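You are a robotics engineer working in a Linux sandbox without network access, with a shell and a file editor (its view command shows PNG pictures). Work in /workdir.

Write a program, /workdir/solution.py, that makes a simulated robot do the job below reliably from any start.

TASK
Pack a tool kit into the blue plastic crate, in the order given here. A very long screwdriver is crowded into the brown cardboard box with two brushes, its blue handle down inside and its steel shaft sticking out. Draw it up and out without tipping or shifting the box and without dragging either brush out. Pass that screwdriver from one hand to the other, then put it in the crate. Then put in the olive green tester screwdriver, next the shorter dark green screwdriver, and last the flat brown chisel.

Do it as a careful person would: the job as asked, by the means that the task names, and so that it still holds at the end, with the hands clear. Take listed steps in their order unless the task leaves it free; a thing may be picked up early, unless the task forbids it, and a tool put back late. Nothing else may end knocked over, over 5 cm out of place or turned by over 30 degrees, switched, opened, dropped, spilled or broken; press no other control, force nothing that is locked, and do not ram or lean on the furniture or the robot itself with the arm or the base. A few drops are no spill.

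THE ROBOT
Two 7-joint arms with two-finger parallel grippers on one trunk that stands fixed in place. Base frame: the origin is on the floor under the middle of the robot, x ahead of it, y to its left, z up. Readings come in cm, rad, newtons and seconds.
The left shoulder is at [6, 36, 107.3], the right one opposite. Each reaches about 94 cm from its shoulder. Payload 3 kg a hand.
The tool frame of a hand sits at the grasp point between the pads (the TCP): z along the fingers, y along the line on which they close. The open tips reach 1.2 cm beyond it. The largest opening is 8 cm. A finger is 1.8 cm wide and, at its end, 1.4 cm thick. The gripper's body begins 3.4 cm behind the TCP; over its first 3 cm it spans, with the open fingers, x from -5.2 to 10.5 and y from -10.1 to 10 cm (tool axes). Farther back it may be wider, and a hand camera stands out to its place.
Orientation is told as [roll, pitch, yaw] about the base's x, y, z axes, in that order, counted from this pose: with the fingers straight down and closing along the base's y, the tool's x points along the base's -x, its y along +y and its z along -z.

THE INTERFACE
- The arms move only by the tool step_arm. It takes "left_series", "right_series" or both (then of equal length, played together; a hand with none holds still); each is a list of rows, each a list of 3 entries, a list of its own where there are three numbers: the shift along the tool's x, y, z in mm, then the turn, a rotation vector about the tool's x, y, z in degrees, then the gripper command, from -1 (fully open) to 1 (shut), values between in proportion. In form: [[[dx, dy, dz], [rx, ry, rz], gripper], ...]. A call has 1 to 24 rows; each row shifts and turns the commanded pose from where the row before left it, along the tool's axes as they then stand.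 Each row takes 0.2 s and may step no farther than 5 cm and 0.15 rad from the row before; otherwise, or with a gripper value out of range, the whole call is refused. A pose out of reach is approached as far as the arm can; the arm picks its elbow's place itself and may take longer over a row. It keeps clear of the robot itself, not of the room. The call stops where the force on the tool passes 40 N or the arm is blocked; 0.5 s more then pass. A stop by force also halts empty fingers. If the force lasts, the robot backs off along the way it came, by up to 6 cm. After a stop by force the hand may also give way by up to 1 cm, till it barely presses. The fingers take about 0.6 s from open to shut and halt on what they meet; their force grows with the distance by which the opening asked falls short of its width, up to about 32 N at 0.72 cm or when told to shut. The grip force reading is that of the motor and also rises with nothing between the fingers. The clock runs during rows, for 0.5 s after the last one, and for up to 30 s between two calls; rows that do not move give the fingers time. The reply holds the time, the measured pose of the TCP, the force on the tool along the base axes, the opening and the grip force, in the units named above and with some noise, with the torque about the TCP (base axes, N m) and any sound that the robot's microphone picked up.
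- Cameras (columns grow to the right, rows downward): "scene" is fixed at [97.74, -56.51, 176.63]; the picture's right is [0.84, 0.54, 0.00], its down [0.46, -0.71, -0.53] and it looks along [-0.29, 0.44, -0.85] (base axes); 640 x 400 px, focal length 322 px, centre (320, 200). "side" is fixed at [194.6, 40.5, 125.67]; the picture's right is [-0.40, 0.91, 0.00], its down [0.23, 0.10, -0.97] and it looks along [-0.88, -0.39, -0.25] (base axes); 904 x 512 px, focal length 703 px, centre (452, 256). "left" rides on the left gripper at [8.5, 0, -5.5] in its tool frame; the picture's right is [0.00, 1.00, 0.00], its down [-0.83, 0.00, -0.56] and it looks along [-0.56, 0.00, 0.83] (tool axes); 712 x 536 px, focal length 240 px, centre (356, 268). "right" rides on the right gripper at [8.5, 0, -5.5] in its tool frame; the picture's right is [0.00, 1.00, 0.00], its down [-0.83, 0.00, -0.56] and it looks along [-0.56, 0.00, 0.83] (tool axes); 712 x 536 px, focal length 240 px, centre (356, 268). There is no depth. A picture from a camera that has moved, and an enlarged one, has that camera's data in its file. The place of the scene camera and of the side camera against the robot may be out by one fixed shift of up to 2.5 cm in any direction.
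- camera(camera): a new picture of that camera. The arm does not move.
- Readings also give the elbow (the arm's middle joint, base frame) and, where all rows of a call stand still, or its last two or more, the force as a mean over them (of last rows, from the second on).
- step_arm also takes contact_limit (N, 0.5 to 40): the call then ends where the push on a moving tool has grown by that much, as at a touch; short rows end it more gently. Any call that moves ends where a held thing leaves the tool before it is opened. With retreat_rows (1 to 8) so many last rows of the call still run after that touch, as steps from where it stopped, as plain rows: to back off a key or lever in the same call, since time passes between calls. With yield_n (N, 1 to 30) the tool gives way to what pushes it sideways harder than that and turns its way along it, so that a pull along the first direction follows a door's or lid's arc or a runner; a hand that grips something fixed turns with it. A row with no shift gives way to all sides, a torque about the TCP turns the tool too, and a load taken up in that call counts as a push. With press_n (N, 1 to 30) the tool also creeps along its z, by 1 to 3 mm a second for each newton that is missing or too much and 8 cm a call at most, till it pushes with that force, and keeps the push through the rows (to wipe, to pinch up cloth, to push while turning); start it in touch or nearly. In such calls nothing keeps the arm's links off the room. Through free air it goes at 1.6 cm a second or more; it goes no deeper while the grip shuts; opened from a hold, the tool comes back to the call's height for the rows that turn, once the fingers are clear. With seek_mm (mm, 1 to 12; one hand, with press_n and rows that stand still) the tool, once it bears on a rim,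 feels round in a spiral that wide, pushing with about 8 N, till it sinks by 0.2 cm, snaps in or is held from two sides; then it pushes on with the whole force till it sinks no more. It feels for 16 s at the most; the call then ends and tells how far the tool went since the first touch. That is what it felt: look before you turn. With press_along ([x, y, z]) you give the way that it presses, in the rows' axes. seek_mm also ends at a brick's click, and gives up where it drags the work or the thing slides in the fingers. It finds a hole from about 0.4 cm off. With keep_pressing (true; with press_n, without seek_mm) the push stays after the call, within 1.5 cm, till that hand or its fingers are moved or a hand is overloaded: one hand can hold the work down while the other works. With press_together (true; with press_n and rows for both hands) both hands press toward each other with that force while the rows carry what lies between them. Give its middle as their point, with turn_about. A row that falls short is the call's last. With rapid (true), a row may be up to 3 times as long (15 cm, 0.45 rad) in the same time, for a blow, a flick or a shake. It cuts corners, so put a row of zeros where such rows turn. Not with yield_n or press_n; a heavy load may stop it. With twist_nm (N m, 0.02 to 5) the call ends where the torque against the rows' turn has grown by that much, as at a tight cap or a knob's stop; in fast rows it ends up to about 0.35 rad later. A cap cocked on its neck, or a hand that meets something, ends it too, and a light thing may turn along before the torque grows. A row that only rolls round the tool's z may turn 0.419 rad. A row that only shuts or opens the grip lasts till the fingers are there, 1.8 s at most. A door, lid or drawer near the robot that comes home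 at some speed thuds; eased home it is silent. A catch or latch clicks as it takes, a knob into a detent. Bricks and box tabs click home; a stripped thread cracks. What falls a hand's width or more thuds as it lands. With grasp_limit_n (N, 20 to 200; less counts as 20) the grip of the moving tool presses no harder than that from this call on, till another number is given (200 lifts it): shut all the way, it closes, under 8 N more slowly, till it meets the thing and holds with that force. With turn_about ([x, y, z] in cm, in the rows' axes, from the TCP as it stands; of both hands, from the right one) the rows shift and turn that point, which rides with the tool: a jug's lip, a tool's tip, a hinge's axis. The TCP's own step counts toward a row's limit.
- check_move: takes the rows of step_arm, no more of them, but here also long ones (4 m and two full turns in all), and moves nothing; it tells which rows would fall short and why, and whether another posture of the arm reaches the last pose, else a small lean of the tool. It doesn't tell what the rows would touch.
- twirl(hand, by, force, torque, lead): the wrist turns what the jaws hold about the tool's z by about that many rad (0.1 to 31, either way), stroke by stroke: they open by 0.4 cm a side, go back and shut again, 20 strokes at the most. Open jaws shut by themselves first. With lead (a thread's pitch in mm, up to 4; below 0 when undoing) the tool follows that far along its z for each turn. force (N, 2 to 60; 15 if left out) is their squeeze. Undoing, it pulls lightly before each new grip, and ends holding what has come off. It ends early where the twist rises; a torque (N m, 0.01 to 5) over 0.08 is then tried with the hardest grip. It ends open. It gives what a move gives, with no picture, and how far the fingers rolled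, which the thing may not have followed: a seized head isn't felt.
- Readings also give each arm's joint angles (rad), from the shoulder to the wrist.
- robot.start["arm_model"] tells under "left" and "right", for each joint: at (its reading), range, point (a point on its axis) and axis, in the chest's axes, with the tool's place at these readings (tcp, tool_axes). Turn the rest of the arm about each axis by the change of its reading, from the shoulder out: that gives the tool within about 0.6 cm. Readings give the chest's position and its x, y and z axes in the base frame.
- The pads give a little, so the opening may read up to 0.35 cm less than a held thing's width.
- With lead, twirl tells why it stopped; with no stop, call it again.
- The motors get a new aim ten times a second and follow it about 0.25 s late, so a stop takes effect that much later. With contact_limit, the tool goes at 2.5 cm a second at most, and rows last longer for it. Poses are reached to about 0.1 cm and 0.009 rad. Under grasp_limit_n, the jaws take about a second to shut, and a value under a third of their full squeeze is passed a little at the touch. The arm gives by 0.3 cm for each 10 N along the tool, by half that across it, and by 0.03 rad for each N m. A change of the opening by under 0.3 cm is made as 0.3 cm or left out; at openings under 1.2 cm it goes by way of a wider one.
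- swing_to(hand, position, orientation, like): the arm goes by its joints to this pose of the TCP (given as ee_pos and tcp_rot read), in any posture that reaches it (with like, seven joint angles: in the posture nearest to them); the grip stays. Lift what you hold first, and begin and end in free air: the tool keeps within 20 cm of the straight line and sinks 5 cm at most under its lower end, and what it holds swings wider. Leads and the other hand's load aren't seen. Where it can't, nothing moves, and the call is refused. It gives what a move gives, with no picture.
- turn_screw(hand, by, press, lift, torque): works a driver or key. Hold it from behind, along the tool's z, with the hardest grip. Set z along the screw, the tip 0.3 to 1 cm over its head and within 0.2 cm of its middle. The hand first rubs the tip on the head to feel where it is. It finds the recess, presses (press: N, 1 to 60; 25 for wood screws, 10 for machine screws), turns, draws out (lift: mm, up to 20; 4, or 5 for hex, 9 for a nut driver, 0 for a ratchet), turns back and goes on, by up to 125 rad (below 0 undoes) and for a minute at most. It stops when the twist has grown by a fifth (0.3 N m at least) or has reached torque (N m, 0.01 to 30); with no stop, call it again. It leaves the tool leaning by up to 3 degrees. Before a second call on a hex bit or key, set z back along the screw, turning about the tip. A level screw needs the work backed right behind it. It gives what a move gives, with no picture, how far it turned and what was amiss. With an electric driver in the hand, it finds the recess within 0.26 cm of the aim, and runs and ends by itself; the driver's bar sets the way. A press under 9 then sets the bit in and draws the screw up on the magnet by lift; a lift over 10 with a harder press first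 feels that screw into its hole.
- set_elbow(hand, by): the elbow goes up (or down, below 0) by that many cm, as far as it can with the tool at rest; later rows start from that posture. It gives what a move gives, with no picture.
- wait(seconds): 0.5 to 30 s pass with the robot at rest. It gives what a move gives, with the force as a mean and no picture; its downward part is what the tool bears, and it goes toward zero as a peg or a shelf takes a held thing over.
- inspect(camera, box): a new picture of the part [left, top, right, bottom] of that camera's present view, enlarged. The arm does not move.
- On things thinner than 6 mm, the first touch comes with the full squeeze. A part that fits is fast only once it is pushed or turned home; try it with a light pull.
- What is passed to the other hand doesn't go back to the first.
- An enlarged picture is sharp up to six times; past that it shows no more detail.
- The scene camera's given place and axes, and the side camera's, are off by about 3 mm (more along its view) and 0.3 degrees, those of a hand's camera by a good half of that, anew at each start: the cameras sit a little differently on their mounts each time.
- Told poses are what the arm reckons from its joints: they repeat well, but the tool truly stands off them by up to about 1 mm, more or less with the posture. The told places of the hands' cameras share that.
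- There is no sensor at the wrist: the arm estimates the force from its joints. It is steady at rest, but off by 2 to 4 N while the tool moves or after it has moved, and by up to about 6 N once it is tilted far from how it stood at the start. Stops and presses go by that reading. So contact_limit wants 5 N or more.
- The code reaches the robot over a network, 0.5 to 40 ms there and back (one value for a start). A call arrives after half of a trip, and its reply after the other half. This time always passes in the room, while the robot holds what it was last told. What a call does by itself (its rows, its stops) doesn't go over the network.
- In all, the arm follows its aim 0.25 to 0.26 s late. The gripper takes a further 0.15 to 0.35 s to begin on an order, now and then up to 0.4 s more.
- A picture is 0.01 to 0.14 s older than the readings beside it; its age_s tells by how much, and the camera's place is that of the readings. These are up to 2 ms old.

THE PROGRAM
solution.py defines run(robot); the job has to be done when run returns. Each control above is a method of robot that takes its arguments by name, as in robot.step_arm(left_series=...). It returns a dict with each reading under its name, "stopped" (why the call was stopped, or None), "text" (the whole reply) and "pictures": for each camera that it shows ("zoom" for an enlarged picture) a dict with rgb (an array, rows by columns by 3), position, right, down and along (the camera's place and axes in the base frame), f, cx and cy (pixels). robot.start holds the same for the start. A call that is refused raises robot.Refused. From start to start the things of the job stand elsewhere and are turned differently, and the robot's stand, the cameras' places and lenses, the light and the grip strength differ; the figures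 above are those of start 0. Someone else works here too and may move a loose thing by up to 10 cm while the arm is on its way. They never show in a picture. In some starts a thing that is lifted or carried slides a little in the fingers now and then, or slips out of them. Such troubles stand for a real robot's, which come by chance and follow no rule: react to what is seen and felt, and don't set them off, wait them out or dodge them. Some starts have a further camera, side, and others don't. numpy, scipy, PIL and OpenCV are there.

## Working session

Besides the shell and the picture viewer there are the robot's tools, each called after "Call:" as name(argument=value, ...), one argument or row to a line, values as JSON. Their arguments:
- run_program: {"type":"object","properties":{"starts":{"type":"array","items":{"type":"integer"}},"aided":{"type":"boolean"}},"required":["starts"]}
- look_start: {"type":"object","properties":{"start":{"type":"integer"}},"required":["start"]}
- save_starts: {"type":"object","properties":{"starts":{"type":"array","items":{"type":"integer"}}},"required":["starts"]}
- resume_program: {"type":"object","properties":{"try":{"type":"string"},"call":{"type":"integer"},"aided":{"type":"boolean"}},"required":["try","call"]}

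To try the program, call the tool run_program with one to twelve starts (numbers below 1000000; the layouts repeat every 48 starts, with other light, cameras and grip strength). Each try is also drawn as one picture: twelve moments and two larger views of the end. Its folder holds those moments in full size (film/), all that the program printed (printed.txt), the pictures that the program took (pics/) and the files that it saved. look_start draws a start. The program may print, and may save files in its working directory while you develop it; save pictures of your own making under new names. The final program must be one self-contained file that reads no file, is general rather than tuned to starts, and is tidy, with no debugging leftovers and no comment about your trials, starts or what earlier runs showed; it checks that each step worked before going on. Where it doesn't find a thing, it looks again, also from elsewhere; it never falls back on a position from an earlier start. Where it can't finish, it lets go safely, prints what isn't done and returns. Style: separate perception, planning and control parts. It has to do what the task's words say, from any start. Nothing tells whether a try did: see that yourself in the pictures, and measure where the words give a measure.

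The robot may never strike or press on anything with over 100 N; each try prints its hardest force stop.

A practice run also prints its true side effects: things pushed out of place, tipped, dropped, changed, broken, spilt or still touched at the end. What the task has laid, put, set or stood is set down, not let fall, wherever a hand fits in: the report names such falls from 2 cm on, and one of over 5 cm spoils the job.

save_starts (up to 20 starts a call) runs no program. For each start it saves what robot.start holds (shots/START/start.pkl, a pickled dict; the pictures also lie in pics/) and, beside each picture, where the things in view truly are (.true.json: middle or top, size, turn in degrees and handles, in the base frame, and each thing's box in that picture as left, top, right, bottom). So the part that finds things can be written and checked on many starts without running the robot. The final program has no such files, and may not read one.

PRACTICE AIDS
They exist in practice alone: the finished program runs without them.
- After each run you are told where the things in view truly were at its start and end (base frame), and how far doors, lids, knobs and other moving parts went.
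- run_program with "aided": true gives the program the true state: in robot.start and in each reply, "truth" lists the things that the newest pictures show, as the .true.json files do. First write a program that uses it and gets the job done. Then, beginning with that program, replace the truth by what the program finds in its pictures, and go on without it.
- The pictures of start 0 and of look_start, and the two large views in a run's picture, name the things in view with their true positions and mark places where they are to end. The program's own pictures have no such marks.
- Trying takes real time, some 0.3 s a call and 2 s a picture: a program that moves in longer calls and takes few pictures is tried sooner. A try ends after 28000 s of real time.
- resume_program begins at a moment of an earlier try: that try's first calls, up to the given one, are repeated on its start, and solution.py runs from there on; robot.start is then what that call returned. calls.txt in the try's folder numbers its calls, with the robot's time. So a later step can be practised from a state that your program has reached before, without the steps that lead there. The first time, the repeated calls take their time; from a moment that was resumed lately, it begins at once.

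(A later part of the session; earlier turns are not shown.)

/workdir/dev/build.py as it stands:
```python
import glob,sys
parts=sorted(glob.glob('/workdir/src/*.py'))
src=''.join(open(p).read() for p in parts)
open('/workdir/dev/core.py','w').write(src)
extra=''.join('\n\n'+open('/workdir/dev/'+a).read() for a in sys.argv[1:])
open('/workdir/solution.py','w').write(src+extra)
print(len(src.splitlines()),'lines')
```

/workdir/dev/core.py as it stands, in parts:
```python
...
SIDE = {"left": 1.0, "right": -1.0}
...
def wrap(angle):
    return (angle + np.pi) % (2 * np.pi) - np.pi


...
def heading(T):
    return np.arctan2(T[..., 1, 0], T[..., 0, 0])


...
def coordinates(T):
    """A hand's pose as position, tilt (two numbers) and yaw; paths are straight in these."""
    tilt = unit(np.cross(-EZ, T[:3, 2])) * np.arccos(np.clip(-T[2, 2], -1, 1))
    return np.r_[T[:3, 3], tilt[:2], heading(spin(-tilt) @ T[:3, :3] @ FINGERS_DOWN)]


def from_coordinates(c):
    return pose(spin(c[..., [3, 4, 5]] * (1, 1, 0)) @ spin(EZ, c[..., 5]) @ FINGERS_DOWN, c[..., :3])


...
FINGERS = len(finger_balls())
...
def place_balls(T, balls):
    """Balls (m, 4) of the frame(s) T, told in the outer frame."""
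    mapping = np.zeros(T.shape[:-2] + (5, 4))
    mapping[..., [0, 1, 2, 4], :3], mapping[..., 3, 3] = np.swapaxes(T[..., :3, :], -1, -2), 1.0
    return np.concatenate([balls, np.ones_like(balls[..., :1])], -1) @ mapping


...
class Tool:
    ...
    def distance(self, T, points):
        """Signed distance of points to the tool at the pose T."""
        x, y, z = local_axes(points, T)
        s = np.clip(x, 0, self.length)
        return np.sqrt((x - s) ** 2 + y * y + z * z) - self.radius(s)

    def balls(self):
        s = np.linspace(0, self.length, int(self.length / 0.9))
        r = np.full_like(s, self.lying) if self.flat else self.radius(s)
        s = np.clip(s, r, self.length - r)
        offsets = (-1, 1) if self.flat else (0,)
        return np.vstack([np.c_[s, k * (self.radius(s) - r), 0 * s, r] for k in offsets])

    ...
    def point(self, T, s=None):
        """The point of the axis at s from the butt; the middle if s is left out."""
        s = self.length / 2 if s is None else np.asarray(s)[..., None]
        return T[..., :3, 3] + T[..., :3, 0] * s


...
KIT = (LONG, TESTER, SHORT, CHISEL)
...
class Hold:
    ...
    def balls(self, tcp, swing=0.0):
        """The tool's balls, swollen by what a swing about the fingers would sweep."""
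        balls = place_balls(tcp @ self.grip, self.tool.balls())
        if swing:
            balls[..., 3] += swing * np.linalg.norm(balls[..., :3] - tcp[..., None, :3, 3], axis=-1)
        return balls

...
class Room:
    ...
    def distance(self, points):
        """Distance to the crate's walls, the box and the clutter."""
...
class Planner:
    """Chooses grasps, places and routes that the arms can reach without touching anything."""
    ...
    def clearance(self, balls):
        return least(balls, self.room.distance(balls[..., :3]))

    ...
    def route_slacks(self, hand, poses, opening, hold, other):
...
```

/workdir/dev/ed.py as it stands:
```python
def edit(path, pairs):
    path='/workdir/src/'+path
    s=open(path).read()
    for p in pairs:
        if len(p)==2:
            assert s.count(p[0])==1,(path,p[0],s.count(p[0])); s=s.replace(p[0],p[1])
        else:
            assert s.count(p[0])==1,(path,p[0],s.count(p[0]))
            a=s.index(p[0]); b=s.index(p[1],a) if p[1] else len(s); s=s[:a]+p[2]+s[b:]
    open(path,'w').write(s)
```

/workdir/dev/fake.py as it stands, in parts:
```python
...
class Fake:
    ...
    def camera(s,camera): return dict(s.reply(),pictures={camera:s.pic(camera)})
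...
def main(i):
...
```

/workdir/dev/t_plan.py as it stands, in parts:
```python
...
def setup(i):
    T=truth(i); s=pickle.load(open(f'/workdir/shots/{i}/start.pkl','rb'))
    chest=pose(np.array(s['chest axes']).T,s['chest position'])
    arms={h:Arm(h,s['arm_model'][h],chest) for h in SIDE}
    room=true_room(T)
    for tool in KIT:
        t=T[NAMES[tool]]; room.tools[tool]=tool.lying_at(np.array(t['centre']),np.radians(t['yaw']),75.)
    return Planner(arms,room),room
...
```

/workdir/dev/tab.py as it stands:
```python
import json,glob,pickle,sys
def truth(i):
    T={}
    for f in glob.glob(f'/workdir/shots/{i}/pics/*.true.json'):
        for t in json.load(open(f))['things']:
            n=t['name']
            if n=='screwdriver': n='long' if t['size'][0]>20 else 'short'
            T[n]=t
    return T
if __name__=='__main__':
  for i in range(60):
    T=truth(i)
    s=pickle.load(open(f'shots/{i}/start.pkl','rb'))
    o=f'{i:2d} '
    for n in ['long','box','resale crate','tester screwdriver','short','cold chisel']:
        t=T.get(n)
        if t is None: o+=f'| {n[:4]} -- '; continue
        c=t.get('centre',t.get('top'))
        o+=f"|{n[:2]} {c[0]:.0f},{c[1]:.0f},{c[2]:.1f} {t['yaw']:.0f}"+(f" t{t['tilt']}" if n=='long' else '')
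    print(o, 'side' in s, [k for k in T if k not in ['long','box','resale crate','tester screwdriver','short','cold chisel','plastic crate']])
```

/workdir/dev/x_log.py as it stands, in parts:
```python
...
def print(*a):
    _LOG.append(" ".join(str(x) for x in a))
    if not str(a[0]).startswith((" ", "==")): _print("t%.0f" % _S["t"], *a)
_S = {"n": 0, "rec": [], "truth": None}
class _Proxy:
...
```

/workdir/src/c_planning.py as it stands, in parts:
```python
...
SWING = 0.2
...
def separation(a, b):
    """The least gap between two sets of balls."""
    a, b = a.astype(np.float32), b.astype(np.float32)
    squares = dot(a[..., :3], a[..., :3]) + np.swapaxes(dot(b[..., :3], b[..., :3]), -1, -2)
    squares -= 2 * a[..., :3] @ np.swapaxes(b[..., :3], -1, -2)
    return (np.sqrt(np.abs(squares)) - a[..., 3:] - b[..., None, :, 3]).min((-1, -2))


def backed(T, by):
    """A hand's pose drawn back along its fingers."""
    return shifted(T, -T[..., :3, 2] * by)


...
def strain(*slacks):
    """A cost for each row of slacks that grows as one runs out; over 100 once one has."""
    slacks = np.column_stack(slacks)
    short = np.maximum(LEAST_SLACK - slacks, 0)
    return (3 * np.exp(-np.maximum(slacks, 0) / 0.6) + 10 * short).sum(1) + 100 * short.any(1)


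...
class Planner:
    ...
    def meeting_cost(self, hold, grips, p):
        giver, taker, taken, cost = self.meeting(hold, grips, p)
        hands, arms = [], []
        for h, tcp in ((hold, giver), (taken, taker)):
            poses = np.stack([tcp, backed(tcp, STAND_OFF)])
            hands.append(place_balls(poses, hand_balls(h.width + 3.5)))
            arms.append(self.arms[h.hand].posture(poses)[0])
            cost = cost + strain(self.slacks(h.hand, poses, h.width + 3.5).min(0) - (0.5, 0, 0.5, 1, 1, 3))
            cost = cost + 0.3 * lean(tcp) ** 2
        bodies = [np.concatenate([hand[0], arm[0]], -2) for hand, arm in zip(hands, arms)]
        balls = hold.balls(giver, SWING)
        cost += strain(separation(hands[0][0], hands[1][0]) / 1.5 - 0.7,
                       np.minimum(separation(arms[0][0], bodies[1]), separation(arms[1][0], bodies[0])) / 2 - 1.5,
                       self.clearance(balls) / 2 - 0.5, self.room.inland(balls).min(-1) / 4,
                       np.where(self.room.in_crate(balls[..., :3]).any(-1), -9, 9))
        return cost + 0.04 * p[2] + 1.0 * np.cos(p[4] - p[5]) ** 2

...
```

View /workdir/runs/014_start4/film.png

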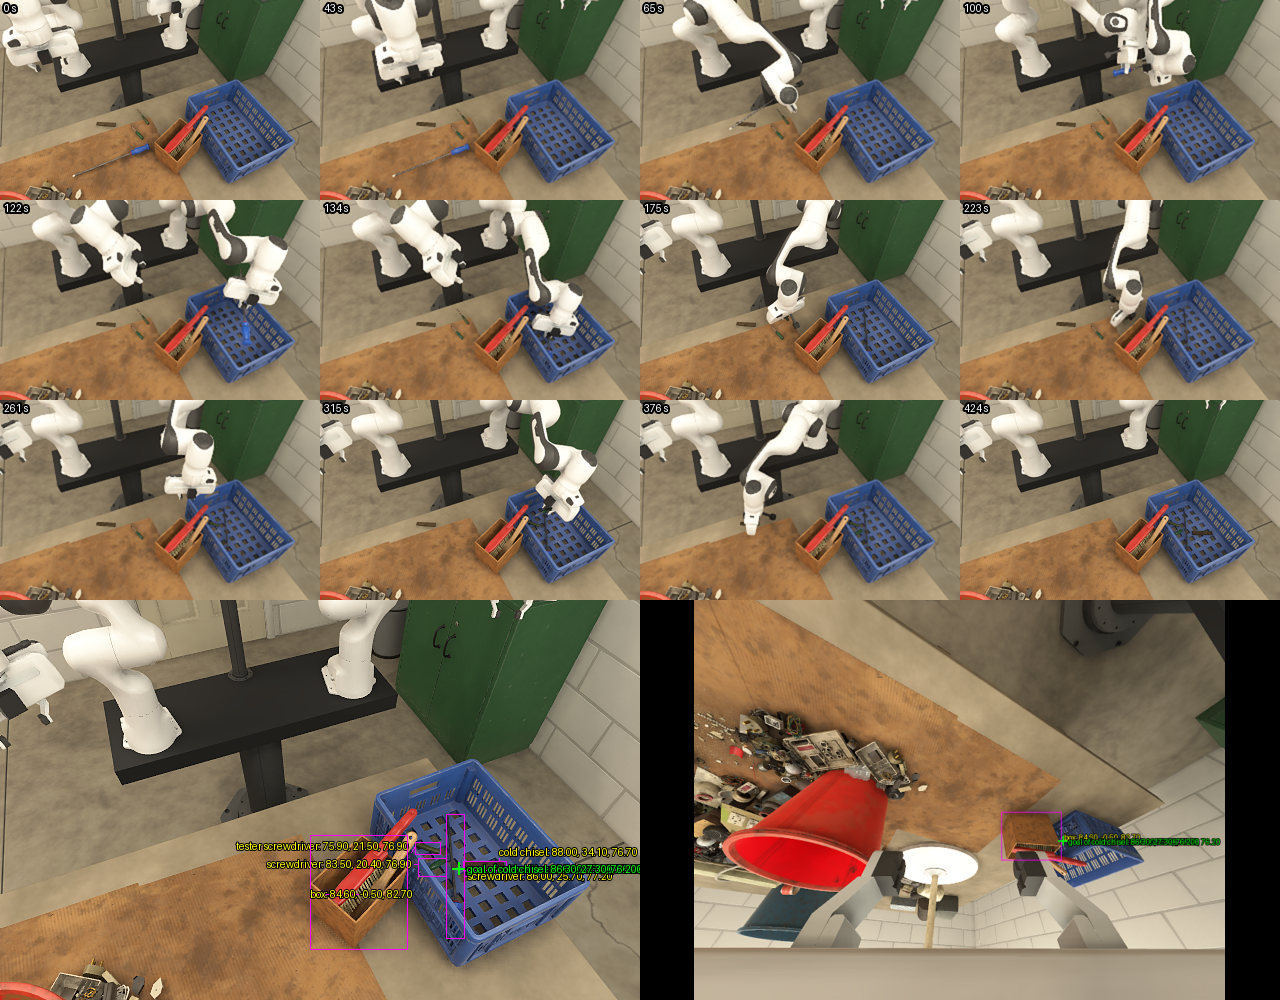

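```bash
cd /workdir && ls runs/014_start4 runs/014_start4/film | head -40; grep -v "^    #" runs/014_start4/log.txt | cut -c1-220 | head -90
```

```text
runs/014_start4:
calls.txt
film
film.png
log.txt
pics
printed.txt
rec.pkl
solution.py

runs/014_start4/film:
00_0s.png
01_43s.png
02_65s.png
03_100s.png
04_122s.png
05_134s.png
06_175s.png
07_223s.png
08_261s.png
09_315s.png
10_376s.png
11_424s.png
  room level 75.09 crate [86.37 27.24] 2.3 box (array([84.5 , -1.75]), 114) 18025 9s
  sight long screwdriver [ 77.31 -29.99  76.1 ] -90 s0.71 v1.00 | [ 76.87 -30.63  76.1 ] -90 s0.70 v0.66 | [78.36 -2.6  76.1 ] 85 s0.37 v0.65 true ([76.7, -30.6, 76.1], -90.0, 2) 0.2s
  sight tester screwdriver [58.5  -8.94 75.8 ] -168 s0.74 v1.00 | [58.95 -8.69 75.8 ] -168 s0.68 v1.00 | [64.3  -7.68 75.8 ] 11 s0.42 v1.00 true ([58.5, -9.0, 75.7], -168.0, 0) 0.1s
  sight short screwdriver [ 67.   -14.81  75.85] -162 s0.69 v1.00 | [ 66.64 -15.05  75.85] -162 s0.65 v1.00 | [ 71.4  -13.41  75.85] 16 s0.43 v1.00 true ([66.5, -15.1, 75.8], -162.0, 0) 0.1s
  sight chisel [ 56.13 -28.21  75.64] 64 s0.50 v1.00 | [65.46 -6.06 75.64] 2 s0.34 v1.00 | [ 89.29 -49.01  75.64] 153 s0.10 v1.00 true ([55.6, -28.5, 75.5], -117.0, 1) 5.0s
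== fetch long screwdriver
  plan take the long screwdriver [  5.99  -0.19   0.37  -0.03  72.48 -10.94  23.83   2.32  -0.83   0.75   0.8 ] cost 3.7 1.4s
  route left 1 0.0s
  route right 1 0.0s
  again long screwdriver [ 76.95 -30.53  76.1 ] -90 s0.72 v0.84 expected [ 77.31 -29.99  76.1 ] true ([76.7, -30.6, 76.1], -90.0, 2) 0.1s
== hand_over
  plan pass the long screwdriver [ 55.66 -11.36  13.99  -1.24  -0.67   0.9    0.91] cost 3.7 1.1s
  route right 1 0.1s
Setback: there is no clear route for the left hand.
== recover
== hand_over
  plan pass the long screwdriver [ 58.89 -11.72  11.26  -1.2   -0.65   0.9    0.99] cost 2.9 0.9s
  route right 1 0.0s
Setback: there is no clear route for the left hand.
== recover
== hand_over
  plan pass the long screwdriver [53.11 10.94 24.18  1.55 -0.71  0.9   0.86] cost 4.1 0.8s
  route right 4 0.4s
  route left 1 0.0s
  held long screwdriver expected [53.36 18.38 99.05] seen [53.4  17.73 98.99] 89 s0.70 v0.61 turn 0.0 true ([53.2, 18.3, 98.9], 89.0, 44) 0.1s
  route left 1 0.0s
== stow
  crate moved False 0.0s match 0.68 [('box', [84.7, -1.0, 82.7]), ('plastic crate', [86.3, 27.3, 83.5])]
  plan lay the long screwdriver in the crate [ 0.22 -0.73  2.58  0.14 -0.05 -0.1 ] cost 1.6 0.3s
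  plan look [ 66.68  -9.9  116.83   1.1   -0.66] cost 0.9 0.2s
  route right 1 0.0s
  route left 3 0.3s
  crate moved False 0.0s match 0.69 [('box', [84.7, -1.0, 82.7]), ('plastic crate', [86.3, 27.3, 83.5])]
  held long screwdriver expected [86.13 26.84 99.58] seen [ 85.55  27.25 100.06] 149 s0.61 v0.95 turn 4.3 true ([85.6, 27.1, 99.5], 150.0, 101) 0.1s
== stow
  crate moved False 0.0s match 0.69 [('box', [84.7, -1.0, 82.7]), ('plastic crate', [86.3, 27.3, 83.5])]
  plan lay the long screwdriver in the crate [ 0.69 -1.88  2.6   0.21 -0.08 -1.6 ] cost 1.3 0.5s
  plan look [ 66.98  -9.81 117.15   1.09  -0.66] cost 0.0 0.3s
  route left 1 0.0s
  crate moved False 0.0s match 0.69 [('box', [84.7, -1.0, 82.7]), ('plastic crate', [86.3, 27.3, 83.5])]
  held long screwdriver expected [ 85.97  26.05 100.34] seen [ 86.01  26.03 100.33] 151 s0.67 v0.96 turn 0.0 true ([86.1, 25.9, 99.7], 151.0, 98) 0.1s
  sight long screwdriver  true ([86.0, 25.7, 77.2], 151.0, 112) 0.0s
  again long screwdriver [87.24 25.07 77.24] 151 s0.37 v0.66 expected [86.15 25.99 77.24] true ([86.0, 25.7, 77.2], 151.0, 112) 0.1s
The long screwdriver is in the crate.
== fetch tester screwdriver
  plan take the tester screwdriver [ 2.84 -0.92 -0.19 -0.01  0.4   4.04 -0.76  0.2   0.15 -2.63] cost 1.2 0.8s
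  route right 1 0.0s
  route left 3 0.1s
  again tester screwdriver [58.62 -8.9  75.75] -168 s0.69 v1.00 expected [58.5  -8.94 75.75] true ([58.5, -9.0, 75.7], -168.0, 0) 0.1s
== stow
  crate moved False 0.0s match 0.69 [('box', [84.7, -0.8, 82.7]), ('plastic crate', [86.3, 27.3, 83.5])]
  plan lay the tester screwdriver in the crate [-8.1  -3.28 -2.37  0.04  0.   -0.07] cost 1.0 0.4s
  route left 2 0.3s
Setback: a move was stopped: stopped in row 10 (left hand): the held thing left the tool; the commanded pose is now the measured one.
== recover
== fetch tester screwdriver
  plan look [ 58.12   4.33 103.35  -2.29   0.53] cost 0.4 0.2s
  plan look [ 60.63 -18.85 114.87   1.5   -0.08] cost 2.9 0.2s
  route left 1 0.0s
  sight tester screwdriver [59.87  0.53 75.71] -154 s0.67 v1.00 | [64.72  2.98 75.71] 27 s0.32 v1.00 true ([59.8, 0.3, 75.7], -154.0, 23) 0.1s
  plan take the tester screwdriver [ 2.13  0.54 -0.16 -0.   -8.37 -2.14 -2.38  0.02 -0.09 -1.04] cost 0.5 0.9s
  route left 2 0.1s
  again tester screwdriver [59.92  0.17 75.71] -154 s0.73 v1.00 expected [59.87  0.53 75.71] true ([59.8, 0.3, 75.7], -154.0, 23) 0.1s
Setback: the left hand lost what it held.
== recover
== fetch tester screwdriver
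  plan look [ 64.17   2.31 103.09   0.48   0.54] cost 0.4 0.2s
  plan look [ 63.26 -20.88 117.54   1.49   0.02] cost 2.6 0.2s
  route left 1 0.0s
  sight tester screwdriver [59.95  0.05 75.73] -155 s0.66 v1.00 | [64.89  2.3  75.73] 24 s0.31 v1.00 true ([59.9, 0.2, 75.7], -154.0, 23) 0.1s
  plan take the tester screwdriver [ 1.98  0.35 -0.17 -0.01 -8.12 -2.99 -2.42  0.03 -0.01  0.57] cost 1.2 0.9s
  route left 1 0.0s
  again tester screwdriver [59.95 -0.04 75.73] -154 s0.71 v1.00 expected [59.95  0.05 75.73] true ([59.9, 0.2, 75.7], -154.0, 23) 0.0s
== stow
  crate moved False 0.0s match 0.68 [('box', [84.7, -0.8, 82.7]), ('plastic crate', [86.3, 27.3, 83.5])]
  plan lay the tester screwdriver in the crate [-7.82 -2.88 -2.43  0.06 -0.   -3.97] cost 0.7 0.5s
  route left 2 0.4s
  crate moved False 0.0s match 0.69 [('box', [84.7, -0.8, 82.7]), ('plastic crate', [86.3, 27.3, 83.5])]
  again tester screwdriver [76.12 21.47 76.9 ] -137 s0.56 v1.00 expected [75.85 21.47 76.9 ] true ([75.9, 21.5, 76.9], -137.0, 23) 0.1s
The tester screwdriver is in the crate.
== fetch short screwdriver
  plan take the short screwdriver [ 2.57 -1.    0.18 -0.01  1.99  2.38  1.57 -0.17  0.07  0.14] cost 1.4 1.0s
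  route left 3 0.2s
  again short screwdriver [ 66.72 -14.96  75.75] -161 s0.70 v1.00 expected [ 67.   -14.81  75.75] true ([66.5, -15.1, 75.8], -162.0, 0) 0.0s
== stow
  crate moved False 0.0s match 0.68 [('box', [84.6, -0.7, 82.7]), ('plastic crate', [86.3, 27.3, 83.5])]
  plan lay the short screwdriver in the crate [ 1.    3.15  1.6  -0.13 -0.03 -2.58] cost 1.7 0.5s
  route left 4 1.2s
Setback: a move was stopped: stopped in row 20 (left hand): the held thing left the tool; the commanded pose is now the measured one.
== recover
```

```bash
cd /workdir && cp solution.py /tmp/sol_keep.py && cat > solution.py <<'E'
def run(robot):
    for k in range(14):
        robot.wait(seconds=30)
E
```

```text
(no output)
```

Call:
run_program(
  starts=[4],
  aided=true,
)

```text
start 4: the program ran to its end; ended at 428 s after 14 calls; force stops 0; side effects: none; picture: runs/015_start4/film.png
truly, at the start (base frame, cm): screwdriver middle [76.7, -30.6, 76.1], turned -90.0 degrees; resale crate top [86.3, 27.3, 76.2], turned -178.0 degrees; tester screwdriver middle [58.5, -9.0, 75.7], turned -168.0 degrees; screwdriver middle [66.5, -15.1, 75.8], turned -162.0 degrees; cold chisel middle [55.6, -28.5, 75.5], turned -117.0 degrees; box middle [84.7, -1.0, 82.7], turned -66.0 degrees
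truly, at the end (base frame, cm): screwdriver middle [76.7, -30.6, 76.1], turned -90.0 degrees; resale crate top [86.3, 27.3, 76.2], turned -178.0 degrees; tester screwdriver middle [58.5, -9.0, 75.7], turned -168.0 degrees; screwdriver middle [66.5, -15.1, 75.8], turned -162.0 degrees; cold chisel middle [55.6, -28.5, 75.5], turned -117.0 degrees; box middle [84.7, -1.0, 82.7], turned -66.0 degrees
```

```bash
cd /workdir && cp /tmp/sol_keep.py solution.py && cat > dev/t_dbg.py <<'E'
"""run the stand-in and explain the first failing route / pick"""
import sys
sys.path.insert(0,'/workdir/dev')
import fake, core
from core import *
names='reach roll wrist hand arm palm | load head chest tools other'.split()
_r=Planner.route
def route(self,hand,start,goal,opening,hold,other):
    try: return _r(self,hand,start,goal,opening,hold,other)
    except Setback:
        print('ROUTE FAIL',hand,coordinates(start),coordinates(goal),'hold',bool(hold)); print(names)
        a,b=coordinates(start),coordinates(goal)
        turn=wrap(b[5]-a[5])
        for t in (turn,turn-np.copysign(2*np.pi,turn)):
            b[5]=a[5]+t; print('turn',t)
            print(self.route_slacks(hand,from_coordinates(np.linspace(a,b,9)),opening,hold,other))
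        sys.exit()
Planner.route=route
fake.main(int(sys.argv[1]))
E
OMP_NUM_THREADS=1 python3 dev/t_dbg.py 22;  OMP_NUM_THREADS=1 python3 dev/t_dbg.py 19
```

```text
ROUTE FAIL left [ 50.    52.   121.    -0.1   -0.18  -0.5 ] [ 48.98 -28.95  98.5    0.43  -0.82   1.87] hold False
['reach', 'roll', 'wrist', 'hand', 'arm', 'palm', '|', 'load', 'head', 'chest', 'tools', 'other']
turn 2.372841912978892
[[ 4.61 25.54  9.37 30.07 46.89 47.33 29.07 43.72 19.32 61.58 46.99]
 [ 3.01 23.17  8.61 26.42 43.72 43.96 25.42 40.8  17.92 52.35 35.36]
 [ 2.03 16.7   7.61 24.94 42.22 40.34 23.94 38.06 17.37 44.14 24.57]
 [ 1.87  9.66  6.55 24.11 41.13 36.65 23.11 34.96 17.66 37.52 14.32]
 [ 2.57  2.85  5.76 23.17 40.5  33.09 22.17 31.62 15.94 32.99  4.85]
 [ 3.91 -2.98  5.43 23.06 40.4  29.85 22.06 28.12 13.96 27.84 -3.18]
 [ 5.68 -0.97  5.49 26.01 38.61 25.85 25.01 24.56 12.83 25.75 -4.16]
 [ 7.72  2.61  5.74 21.8  33.62 21.39 20.8  20.99 11.37 26.32 -0.93]
 [ 4.47  4.89  5.95 19.17 30.26 17.26 18.17 16.86 10.06 30.29  0.53]]
turn -3.9103433942006944
[[ 4.61 25.54  9.37 30.07 46.89 47.33 29.07 43.72 19.32 61.58 46.99]
 [ 3.01 23.22  8.61 26.44 43.72 43.89 25.44 40.01 17.01 53.05 38.14]
 [ 2.03 21.83  7.61 24.98 42.22 39.9  23.98 36.62 15.25 45.45 29.56]
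 [ 1.87 21.03  6.55 23.77 41.13 36.67 22.77 33.73 14.81 38.79 17.79]
 [ 2.57 19.98  5.76 23.17 40.5  34.85 22.17 31.62 15.94 32.99  4.85]
 [ 3.91 17.95  5.43 24.04 40.4  32.06 23.04 29.13 14.42 28.61 -0.81]
 [ 5.68 14.74  5.49 24.87 38.61 26.36 23.87 24.84 12.83 26.72 -3.14]
 [ 7.72 10.46  5.74 21.54 33.62 21.16 20.54 20.76 11.37 27.13 -3.38]
 [ 4.47  4.89  5.95 19.17 30.26 17.26 18.17 16.86 10.06 30.29  0.53]]
ROUTE FAIL left [ 50.    52.   121.    -0.1   -0.18  -0.5 ] [ 53.81 -27.43  92.94  -0.12  -0.72  -1.72] hold False
['reach', 'roll', 'wrist', 'hand', 'arm', 'palm', '|', 'load', 'head', 'chest', 'tools', 'other']
turn -1.224230895063227
[[ 4.6  25.55  9.37 28.03 33.43 47.33 27.03 43.72 19.32 60.91 47.13]
 [ 3.13 26.02  8.58 23.91 33.43 43.28 22.91 39.33 19.44 51.67 37.76]
 [ 2.09 26.99  7.39 19.99 33.43 39.37 18.99 34.79 18.37 42.9  28.89]
 [ 1.66 25.8   5.81 16.05 30.19 35.3  15.05 32.05 17.56 34.91 20.07]
 [ 1.95 23.75  4.17 14.36 25.54 30.84 13.36 28.11 17.02 28.22 10.54]
 [ 2.99 21.24  3.   14.05 22.98 26.42 13.05 24.17 16.76 23.35  2.37]
 [ 4.56 19.35  2.53 17.45 23.34 22.   16.45 20.28 16.78 19.71 -5.59]
 [ 6.36 18.89  2.59 24.08 26.96 17.68 23.08 16.45 16.8  15.42 -2.42]
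 [ 8.28 19.77  3.11 32.24 28.64 13.52 31.24 12.7  16.02 12.66 -1.89]]
turn 5.058954412116359
[[ 4.6  25.55  9.37 28.03 33.43 47.33 27.03 43.72 19.32 60.91 47.13]
 [ 3.13 20.37  8.58 23.66 33.43 43.5  22.66 39.61 18.46 52.01 35.61]
 [ 2.09 11.55  7.39 19.4  33.43 38.8  18.4  35.4  18.78 45.16 26.52]
 [ 1.66  2.24  5.81 15.57 30.19 34.41 14.57 30.28 16.63 35.77 16.37]
 [ 1.95 -0.92  4.17 14.36 25.54 30.91 13.36 28.11 17.02 28.22  6.1 ]
 [ 2.99  9.44  3.   14.13 22.98 28.93 13.13 25.54 18.56 25.34 -1.06]
 [ 4.56 19.19  2.53 17.29 23.34 24.68 16.29 21.75 17.65 21.88 -5.32]
 [ 6.36 26.74  2.59 26.14 26.96 18.33 25.14 16.84 16.8  16.1  -1.67]
 [ 8.28 19.77  3.11 32.24 28.64 13.52 31.24 12.7  16.02 12.66 -1.89]]
```

```bash
cd /workdir && cat > /tmp/a.py <<'E'
import sys
sys.path.insert(0,'/workdir/dev')
from t_plan import *
for i in range(48):
    P,room=setup(i); out=[]
    for t in KIT:
        T=room.tools[t]; b=place_balls(T,t.balls()); 
        h=t.point(T,np.array([t.grips[0][0],t.grips[0][1]]))
        d=room.distance(h)
        if P.clearance(b)<6: out.append('%s clr %.1f grip %s at %s yaw %.0f'%(t.name[:6],P.clearance(b),d,t.point(T),np.degrees(heading(T))))
    if out: print(i,'crate',room.crate[:2,3],'%.0f'%np.degrees(heading(room.crate)),out)
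E
python3 /tmp/a.py
```

```text
3 crate [96.7 28. ] -174 ['long s clr 4.0 grip [5.61 8.14] at [ 80.4  -30.9   76.01] yaw -71', 'short  clr 3.9 grip [5.33 7.53] at [ 71.1  -10.    75.76] yaw 165']
4 crate [86.3 27.3] -178 ['long s clr 4.5 grip [6.28 9.55] at [ 76.7  -30.6   76.01] yaw -90']
6 crate [78.7 27.4] 88 ['long s clr 5.7 grip [7.4  9.71] at [ 81.7  -25.6   76.01] yaw -90', 'tester clr 4.2 grip [6.47 5.9 ] at [57.7  14.9  75.71] yaw 76']
8 crate [71.2 28.8] 157 ['long s clr 3.8 grip [5.97 5.3 ] at [ 81.7  -25.6   76.01] yaw -90']
10 crate [77. 23.] 0 ['long s clr 1.1 grip [3.25 7.7 ] at [ 76.7  -25.6   76.01] yaw -90']
11 crate [60.7 29.5] -8 ['tester clr 4.6 grip [6.03 8.53] at [58.9   4.4  75.71] yaw -76']
16 crate [74.6 29.6] 172 ['long s clr 2.0 grip [3.95 8.02] at [ 76.7  -25.6   76.01] yaw -90']
18 crate [85.9 23.6] 162 ['long s clr -0.1 grip [4.01 1.57] at [ 81.9  -30.3   76.01] yaw -86']
20 crate [70.  30.7] -178 ['long s clr 2.5 grip [6.39 4.  ] at [ 71.7  -30.6   76.01] yaw -90']
22 crate [78.7 29.3] 104 ['chisel clr 4.0 grip [5.7  6.85] at [73.4   0.9  75.55] yaw -150']
24 crate [76.2 33.1] 1 ['tester clr 5.7 grip [7.1  9.59] at [51.7   7.6  75.71] yaw -99']
25 crate [80.  32.8] 6 ['long s clr 5.9 grip [ 7.8  10.37] at [ 81.7  -25.6   76.01] yaw -90']
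26 crate [75.8 26.4] -1 ['long s clr 0.7 grip [2.79 6.76] at [ 74.   -27.    76.01] yaw -86']
32 crate [84.4 29.5] -4 ['long s clr 0.3 grip [1.66 3.9 ] at [ 79.5  -25.3   76.01] yaw -80', 'tester clr 5.2 grip [9.67 7.71] at [60.8   9.7  75.71] yaw 6']
35 crate [82. 23.] 0 ['long s clr 3.4 grip [5.09 6.17] at [ 81.7  -25.6   76.01] yaw -90', 'tester clr 4.4 grip [5.21 5.82] at [70.3   1.8  75.71] yaw -167']
36 crate [81.5 28. ] -178 ['long s clr 0.4 grip [3.82 2.18] at [ 76.   -22.4   76.01] yaw -83']
37 crate [71.5 27.1] -10 ['long s clr 0.5 grip [16.97 13.58] at [ 81.7  -25.6   76.01] yaw -90', 'chisel clr 1.6 grip [5.36 2.71] at [ 66.   -18.    75.55] yaw 0']
40 crate [77. 28.] 0 ['long s clr 0.9 grip [2.74 6.85] at [ 76.7  -20.6   76.01] yaw -90', 'tester clr 1.7 grip [2.39 2.58] at [54.3  23.3  75.71] yaw 94']
42 crate [84.3 22.4] -179 ['tester clr 2.9 grip [3.67 4.14] at [69.5   2.7  75.71] yaw -9']
43 crate [74.7 21.8] -88 ['long s clr 0.9 grip [7.87 4.91] at [ 71.7  -25.6   76.01] yaw -90', 'tester clr 5.1 grip [13.72 11.2 ] at [51.7  -2.9  75.71] yaw 53']
46 crate [80.4 22.1] -6 ['tester clr 3.1 grip [4.18 6.15] at [51.7   6.9  75.71] yaw -135']
47 crate [69.3 29.3] -117 ['tester clr 3.5 grip [4.78 6.88] at [69.6  -2.5  75.71] yaw -78']
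```

View /workdir/shots/40/pics/000_scene.png

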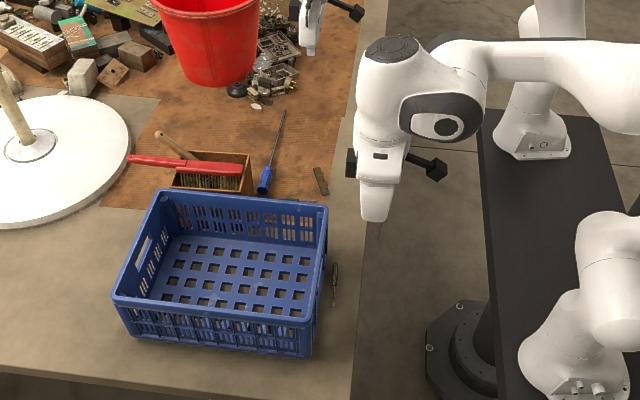

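```bash
cd /workdir && cat > /tmp/e.py <<'E'
import sys; sys.path.insert(0,'/workdir/dev')
from ed import edit
edit('c_planning.py',[
("""        bodies = [np.concatenate([hand[0], arm[0]], -2) for hand, arm in zip(hands, arms)]
        balls = hold.balls(giver, SWING)
        cost += strain(separation(hands[0][0], hands[1][0]) / 1.5 - 0.7,
                       np.minimum(separation(arms[0][0], bodies[1]), separation(arms[1][0], bodies[0])) / 2 - 1.5,
""","""        bodies = [np.concatenate([hand[..., FINGERS::2, :], arm], -2) for hand, arm in zip(hands, arms)]
        apart = [separation(a, b) for k in (0, 1) for a, b in ((arms[k][0], bodies[1 - k][0]), (bodies[k][1], bodies[1 - k][0]))]
        uncrossed = SIDE[taken.hand] * (backed(taker, 20) - backed(giver, 20))[:, 1, 3]
        balls = hold.balls(giver, SWING)
        cost += strain(separation(hands[0][0], hands[1][0]) / 1.5 - 0.7, np.min(apart, 0) / 2 - 1.5, uncrossed / 8 - 0.5,
""")])
E
python3 /tmp/e.py && python3 dev/build.py x_log.py && export OMP_NUM_THREADS=1 && (python3 dev/fake.py 22 19 34 28 & python3 dev/fake.py 4 36 31 9; wait)
```

```text
1926 lines
  4 ok   falls 0.4 0.0 -0.1 0.5 hand 2.2 arm 1.6 load 1.8 other 3.3 reach 1.4 grasps 5 t219 cpu14
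 22 ok   falls 0.4 0.3 0.2 1.2 hand 1.3 arm 1.9 load 2.1 other 4.0 reach 3.2 grasps 5 t214 cpu18
 19 ok   falls 0.3 0.3 0.2 0.1 hand 2.1 arm 1.9 load 1.5 other 3.8 reach 1.4 grasps 5 t216 cpu12
 36 ok   falls 0.2 0.0 0.2 0.1 hand 0.4 arm 2.6 load 0.7 other 3.5 reach 1.3 grasps 5 t218 cpu17
 34 ok   falls 0.2 0.2 0.0 0.6 hand 2.1 arm 2.8 load 1.8 other 3.2 reach 3.5 grasps 5 t205 cpu13
 28 ok   falls 0.6 0.0 0.1 1.3 hand 0.5 arm 0.6 load 1.2 other 8.0 reach 1.1 grasps 6 t230 cpu27 
      Setback: there is no clear route for the right hand.
 31 ok   falls 2.7 0.1 1.6 1.5 hand 0.3 arm 0.3 load 0.3 other 3.1 reach 0.3 grasps 7 t254 cpu42 
      Setback: there is no clear way to lay the long screwdriver in the crate.
  9 ok   falls 0.1 0.0 0.2 0.3 hand 1.6 arm 2.6 load 1.4 other 4.8 reach 1.7 grasps 5 t236 cpu15 
      Setback: there is no clear route for the left hand.
```

```bash
cd /workdir && cat > dev/x_trace.py <<'E'
_PP = _Proxy.__getattr__
def _ga(s, name):
    f = _PP(s, name)
    if name != "step_arm": return f
    def call(**kw):
        r = f(**kw)
        if _S["t"] > 60:
            t = s._r.camera(camera="scene").get("truth") or []
            now = {x["name"]: (x.get("centre"), x.get("yaw"), x.get("tilt")) for x in t if "brush" in x["name"] or x["name"] in ("box", "plastic crate")}
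            for k, v in now.items():
                if _S.get("tr" + k) != v: print("  MOVED", k, v)
                _S["tr" + k] = v
        return r
    return call
_Proxy.__getattr__ = _ga
E
python3 dev/build.py x_log.py x_trace.py; export OMP_NUM_THREADS=1; python3 dev/t_dbg.py 28 & python3 dev/t_dbg.py 9 > /tmp/9.txt; wait; cat /tmp/9.txt
```

```text
1926 lines
ROUTE FAIL right [76.68 -9.36 80.   -0.17  0.    1.57] [ 79.38 -15.93  85.57   0.53  -0.26  -0.77] hold True
['reach', 'roll', 'wrist', 'hand', 'arm', 'palm', '|', 'load', 'head', 'chest', 'tools', 'other']
turn -2.3367591863182056
[[  7.11  24.09   8.56   3.31  10.94   7.5    2.31  -4.34  45.58   7.63  46.7 ]
 [  9.26  26.46   8.     2.77  12.68   7.85   1.77  -7.09  45.53  -1.65  47.39]
 [  8.95  25.59   7.39   4.72  13.46   8.62   3.72 -10.11  37.33  -6.26  47.89]
 [  8.67  23.59   6.73   7.51  14.21   9.02   6.51 -12.52  30.79  -3.58  48.36]
 [  8.44  21.78   6.06   7.32  15.17   9.15   6.32 -13.55  26.45  -3.07  48.77]
 [  8.25  20.15   5.39   7.51  16.29   8.59   6.51 -12.64  24.63  -3.46  49.14]
 [  8.12  18.67   4.74   8.08  17.47   8.03   7.08  -9.54  25.41  -2.84  49.11]
 [  8.03  17.26   4.13   6.76  18.54   7.73   5.76  -4.37  28.68   2.35  44.12]
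 [  7.99  15.82   3.56   5.7   19.51   7.57   4.7    2.42  34.11   3.37  42.61]]
turn 3.9464261208613807
[[  7.11  24.09   8.56   3.31  10.94   7.5    2.31  -4.34  45.58   7.63  46.7 ]
 [  9.26  18.61   8.     5.29  12.68   8.22   4.29  -6.49  46.15   8.95  47.39]
 [  8.95  12.95   7.39   5.    13.46   8.72  -7.33  -7.07  48.76   9.62  47.89]
 [  8.67   7.1    6.73   2.39  14.21   8.79 -11.63  -5.12  50.71  12.48  48.36]
 [  8.44   1.05   6.06   2.71  15.17   9.19  -3.75  -0.94  50.    12.73  48.77]
 [  8.25  -3.41   5.39   5.83  16.29  10.31  -8.24   2.69  46.78  12.04  49.14]
 [  8.12   2.96   4.74   4.09  17.47  10.07  -7.34   5.98  45.52  10.29  45.72]
 [  8.03   9.4    4.13   3.98  18.54   8.68  -4.8    6.85  45.86   8.25  37.92]
 [  7.99  15.82   3.56   5.7   19.51   7.57   4.7    2.42  34.11   3.37  42.61]]
ROUTE FAIL left [ 63.85 -18.63  79.93  -0.01  -0.09  -0.11] [81.72 28.24 97.29  0.01 -0.07 -0.11] hold True
['reach', 'roll', 'wrist', 'hand', 'arm', 'palm', '|', 'load', 'head', 'chest', 'tools', 'other']
turn -0.0022207304370143177
[[ 4.38 12.36  8.17  7.71 10.21  7.29  6.71  1.22 32.58  3.22 29.34]
 [ 9.15 13.12  7.74  4.37  8.96  9.48  3.37  3.41 34.83  3.02 31.9 ]
 [ 8.87 13.94  7.54  0.25  8.11 11.67 -0.75  5.6  37.07  6.08 35.06]
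 [ 8.55 14.81  7.52 -2.09  9.53 12.93 -3.09  7.79 39.32 11.51 38.7 ]
 [ 8.37 15.71  7.62 -1.26 11.55 14.86 -2.81  8.79 41.57 14.61 42.75]
 [ 8.35 16.62  7.82 -1.23 13.61 17.05 -2.36 10.98 43.81 12.31 47.02]
 [ 8.48 17.53  8.11  3.   16.18 19.24  1.86 13.17 46.06 12.56 49.22]
 [ 8.75 18.41  8.47  6.5  19.58 21.44  5.5  15.36 48.31 14.48 50.69]
 [ 9.18 19.27  8.89  9.31 21.29 23.61  6.22 17.55 50.55 18.16 51.45]]
turn 6.280964576742572
[[ 4.38 12.36  8.17  7.71 10.21  7.29  6.71  1.22 32.58  3.22 29.34]
 [ 9.15  5.26  7.74  4.43  8.96  9.23  3.43  3.62 36.64  4.06 31.9 ]
 [ 8.87 -1.77  7.54  4.49  8.11 11.25  3.49  6.3  36.23  8.11 35.06]
 [ 8.55  0.17  7.52  0.14  9.53 13.57 -0.86  8.39 39.91 14.05 38.7 ]
 [ 8.37  7.12  7.62 -1.26 11.55 15.08 -2.26 10.52 45.92 15.47 42.75]
 [ 8.35 14.07  7.82 -1.32 13.61 16.83 -2.32 11.52 45.68 12.55 47.02]
 [ 8.48 21.01  8.11  3.32 16.18 18.81  1.21 13.77 45.27 13.45 49.22]
 [ 8.75 26.27  8.47  8.28 19.58 21.08  5.45 15.63 48.95 15.38 50.69]
 [ 9.18 19.27  8.89  9.31 21.29 23.61  6.22 17.55 50.55 18.16 51.45]]
```

Call:
run_program(
  starts=[4],
  aided=true,
)

```text
start 4: the program ran to its end; ended at 466 s after 321 calls; force stops 0; side effects: none; picture: runs/016_start4/film.png
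truly, at the start (base frame, cm): screwdriver middle [76.7, -30.6, 76.1], turned -90.0 degrees; resale crate top [86.3, 27.3, 76.2], turned -178.0 degrees; tester screwdriver middle [58.5, -9.0, 75.7], turned -168.0 degrees; screwdriver middle [66.5, -15.1, 75.8], turned -162.0 degrees; cold chisel middle [55.6, -28.5, 75.5], turned -117.0 degrees; box middle [84.7, -1.0, 82.7], turned -66.0 degrees
truly, at the end (base frame, cm): screwdriver middle [87.0, 28.4, 77.2], turned 33.0 degrees; resale crate top [86.3, 27.3, 76.2], turned -178.0 degrees; tester screwdriver middle [76.4, 31.1, 76.9], turned 138.0 degrees; screwdriver middle [84.3, 33.4, 76.9], turned 86.0 degrees; cold chisel middle [87.3, 20.7, 76.7], turned -104.0 degrees; box middle [84.7, -0.8, 82.7], turned -67.0 degrees
t34 Setback: the long screwdriver is not where it was seen.
t43 Setback: the long screwdriver is not where it was seen.
t52 Setback: the long screwdriver is not where it was seen.
t60 Setback: the long screwdriver is not where it was seen.
t69 Setback: the long screwdriver is not where it was seen.
t80 Setback: the long screwdriver is not where it was seen.
t200 The long screwdriver is in the crate.
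t250 The tester screwdriver is in the crate.
t324 The short screwdriver is in the crate.
t343 Setback: the fingers closed to 0.0 cm, not on the chisel.
t358 Setback: the chisel is not where it was seen.
t461 The chisel is in the crate.
```

```bash
cd /workdir && grep -B1 MOVED runs/016_start4/log.txt | cut -c1-150 | head -30; grep -v "^    #" runs/016_start4/log.txt | cut -c1-260 | sed -n 6,40p; grep -A12 "closed to 0.0" runs/016_start4/log.txt | grep -v "^    #" | cut -c1-250
```

```text
    #34 t60 r 8r [76.73, -35.41, 86.84] [ 0.   -0.04  1.62] w 3.36 F [1.0, 1.8, 2.1]  
  MOVED box ([84.7, -1.0, 82.7], -66.0, 1)
--
    #36 t63 r 7r [77.04, -28.25, 103.4] [0.   0.48 1.58] w 3.36 F [-0.6, 2.0, -1.1]  
  MOVED hand brush ([82.2, 4.6, 89.6], -66.0, 8)
  MOVED wire brush ([86.6, 4.6, 86.3], -66.0, 45)
--
    #78 t168 l 15r [61.96, 0.7, 89.06] [ 0.33 -0.2  -0.84] w 0.65 F [0.8, 0.6, 1.3]  
  MOVED plastic crate ([86.3, 27.3, 83.5], -178.0, 0)
--
    #87 t190 l 1r [81.11, 24.82, 78.21] [-0.16  0.23  0.54] w 2.23 F [1.2, 0.3, 2.8]  
  MOVED box ([84.7, -0.9, 82.7], -66.0, 1)
--
    #134 t314 l 21r c [83.54, 30.83, 78.21] [0.02 0.2  1.56] w 1.32 F [0.5, -0.7, 1.9] stopped in row 11 (left hand): the force on the tool changed by
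  MOVED box ([84.7, -0.9, 82.7], -67.0, 1)
  MOVED wire brush ([86.6, 4.7, 86.2], -66.0, 45)
    #135 t315 l 2r [83.43, 30.83, 78.33] [0.02 0.18 1.56] w 1.32 F [1.2, -0.9, 1.3]  
  MOVED hand brush ([82.2, 4.6, 89.6], -66.0, 9)
    #136 t316 l 1r [83.43, 30.84, 78.33] [0.02 0.18 1.56] w 3.02 F [1.2, -1.0, 1.6]  
  MOVED hand brush ([82.2, 4.7, 89.6], -66.0, 9)
--
    #189 t451 l 19r c [87.03, 21.32, 78.19] [ 0.27 -0.39 -1.91] w 2.06 F [2.1, -0.6, 3.0] stopped in row 10 (left hand): the force on the tool changed
  MOVED box ([84.7, -0.8, 82.7], -67.0, 1)
    #190 t452 l 2r [86.99, 21.32, 78.45] [ 0.26 -0.39 -1.91] w 2.06 F [0.7, -0.6, 0.2]  
  MOVED hand brush ([82.1, 4.7, 89.6], -66.0, 9)
== fetch long screwdriver
  plan take the long screwdriver [ 27.02   0.98   0.29  -0.    68.21 -21.68  12.54  -1.77  -0.44   0.84   0.17] cost 3.7 1.2s
  route left 1 0.0s
  route right 1 0.0s
  sight long screwdriver  true ([76.7, -30.6, 76.1], -90.0, 2) 0.0s
  again long screwdriver [ 76.7  -29.91  75.61] -90 s0.22 v1.00 expected [ 77.52 -29.91  75.61] true ([76.7, -30.6, 76.1], -90.0, 2) 0.1s
Setback: the long screwdriver is not where it was seen.
== recover
== fetch long screwdriver
  plan look [ 68.15  -9.77 107.31  -1.08  -0.13] cost 2.8 0.1s
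  plan look [ 77.51 -28.21 103.25   1.54   0.5 ] cost 0.6 0.1s
  route right 1 0.0s
  sight long screwdriver [ 76.8  -29.65  75.61] -90 s0.66 v1.00 | [75.35 -2.28 75.61] 97 s0.34 v0.64 true ([76.7, -30.6, 76.1], -90.0, 2) 0.1s
  plan take the long screwdriver [ 23.86   0.99  -0.12   0.    79.77 -13.56  25.23  -3.09  -0.87   0.88   0.6 ] cost 3.2 1.1s
  route right 1 0.0s
  sight long screwdriver  true ([76.7, -30.6, 76.1], -90.0, 2) 0.0s
  again long screwdriver [ 76.77 -29.65  75.61] -90 s0.24 v1.00 expected [ 76.8  -29.65  75.61] true ([76.7, -30.6, 76.1], -90.0, 2) 0.1s
Setback: the long screwdriver is not where it was seen.
== recover
== fetch long screwdriver
  plan look [ 69.26  -2.46 113.85  -1.27  -0.11] cost 3.5 0.1s
  plan look [ 76.63 -27.81 103.52   1.63   0.5 ] cost 0.4 0.1s
  route right 1 0.0s
  sight long screwdriver [ 76.77 -29.7   75.61] -90 s0.66 v1.00 | [75.3  -2.36 75.61] 97 s0.31 v0.64 true ([76.7, -30.6, 76.1], -90.0, 2) 0.1s
  plan take the long screwdriver [ 25.22   0.81   0.19  -0.    56.76 -16.77  10.29  -1.62  -0.73   0.56   0.65] cost 2.4 1.1s
  route right 1 0.0s
  sight long screwdriver  true ([76.7, -30.6, 76.1], -90.0, 2) 0.0s
  again long screwdriver [ 76.77 -29.7   75.61] -90 s0.22 v1.00 expected [ 76.77 -29.7   75.61] true ([76.7, -30.6, 76.1], -90.0, 2) 0.0s
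Setback: the long screwdriver is not where it was seen.
== recover
== fetch long screwdriver
  plan look [ 67.81  -7.5  111.14  -1.09  -0.11] cost 3.0 0.1s
  plan look [ 76.66 -28.   103.04   1.58   0.5 ] cost 0.5 0.1s
  route right 1 0.0s
  sight long screwdriver [ 76.77 -29.72  75.61] -90 s0.67 v1.00 | [75.41 -2.32 75.61] 96 s0.32 v0.62 true ([76.7, -30.6, 76.1], -90.0, 2) 0.1s
Setback: the fingers closed to 0.0 cm, not on the chisel.
== recover
== fetch chisel
  plan take the chisel [ 6.01  0.67  0.3   0.   -6.51  5.29 -1.55 -0.14 -0.27 -2.31] cost 2.4 0.9s
  route left 2 0.0s
  sight chisel [ 54.94 -37.77  75.57] 22 s0.21 v1.00 | [ 54.85 -41.18  75.57] 153 s0.16 v1.00 | [ 54.71 -15.54  75.57] 175 s0.15 v0.95 true ([52.5, -37.4, 75.5], -119.0, 1) 0.3s
  again chisel [ 54.94 -37.77  75.57] 22 s0.21 v1.00 | [ 57.42 -27.89  75.57] 63 s0.19 v1.00 | [ 54.85 -41.18  75.57] 153 s0.16 v1.00 expected [ 55.96 -28.17  75.57] true ([52.5, -37.4, 75.5], -119.0, 1) 0.4s
Setback: the chisel is not where it was seen.
```

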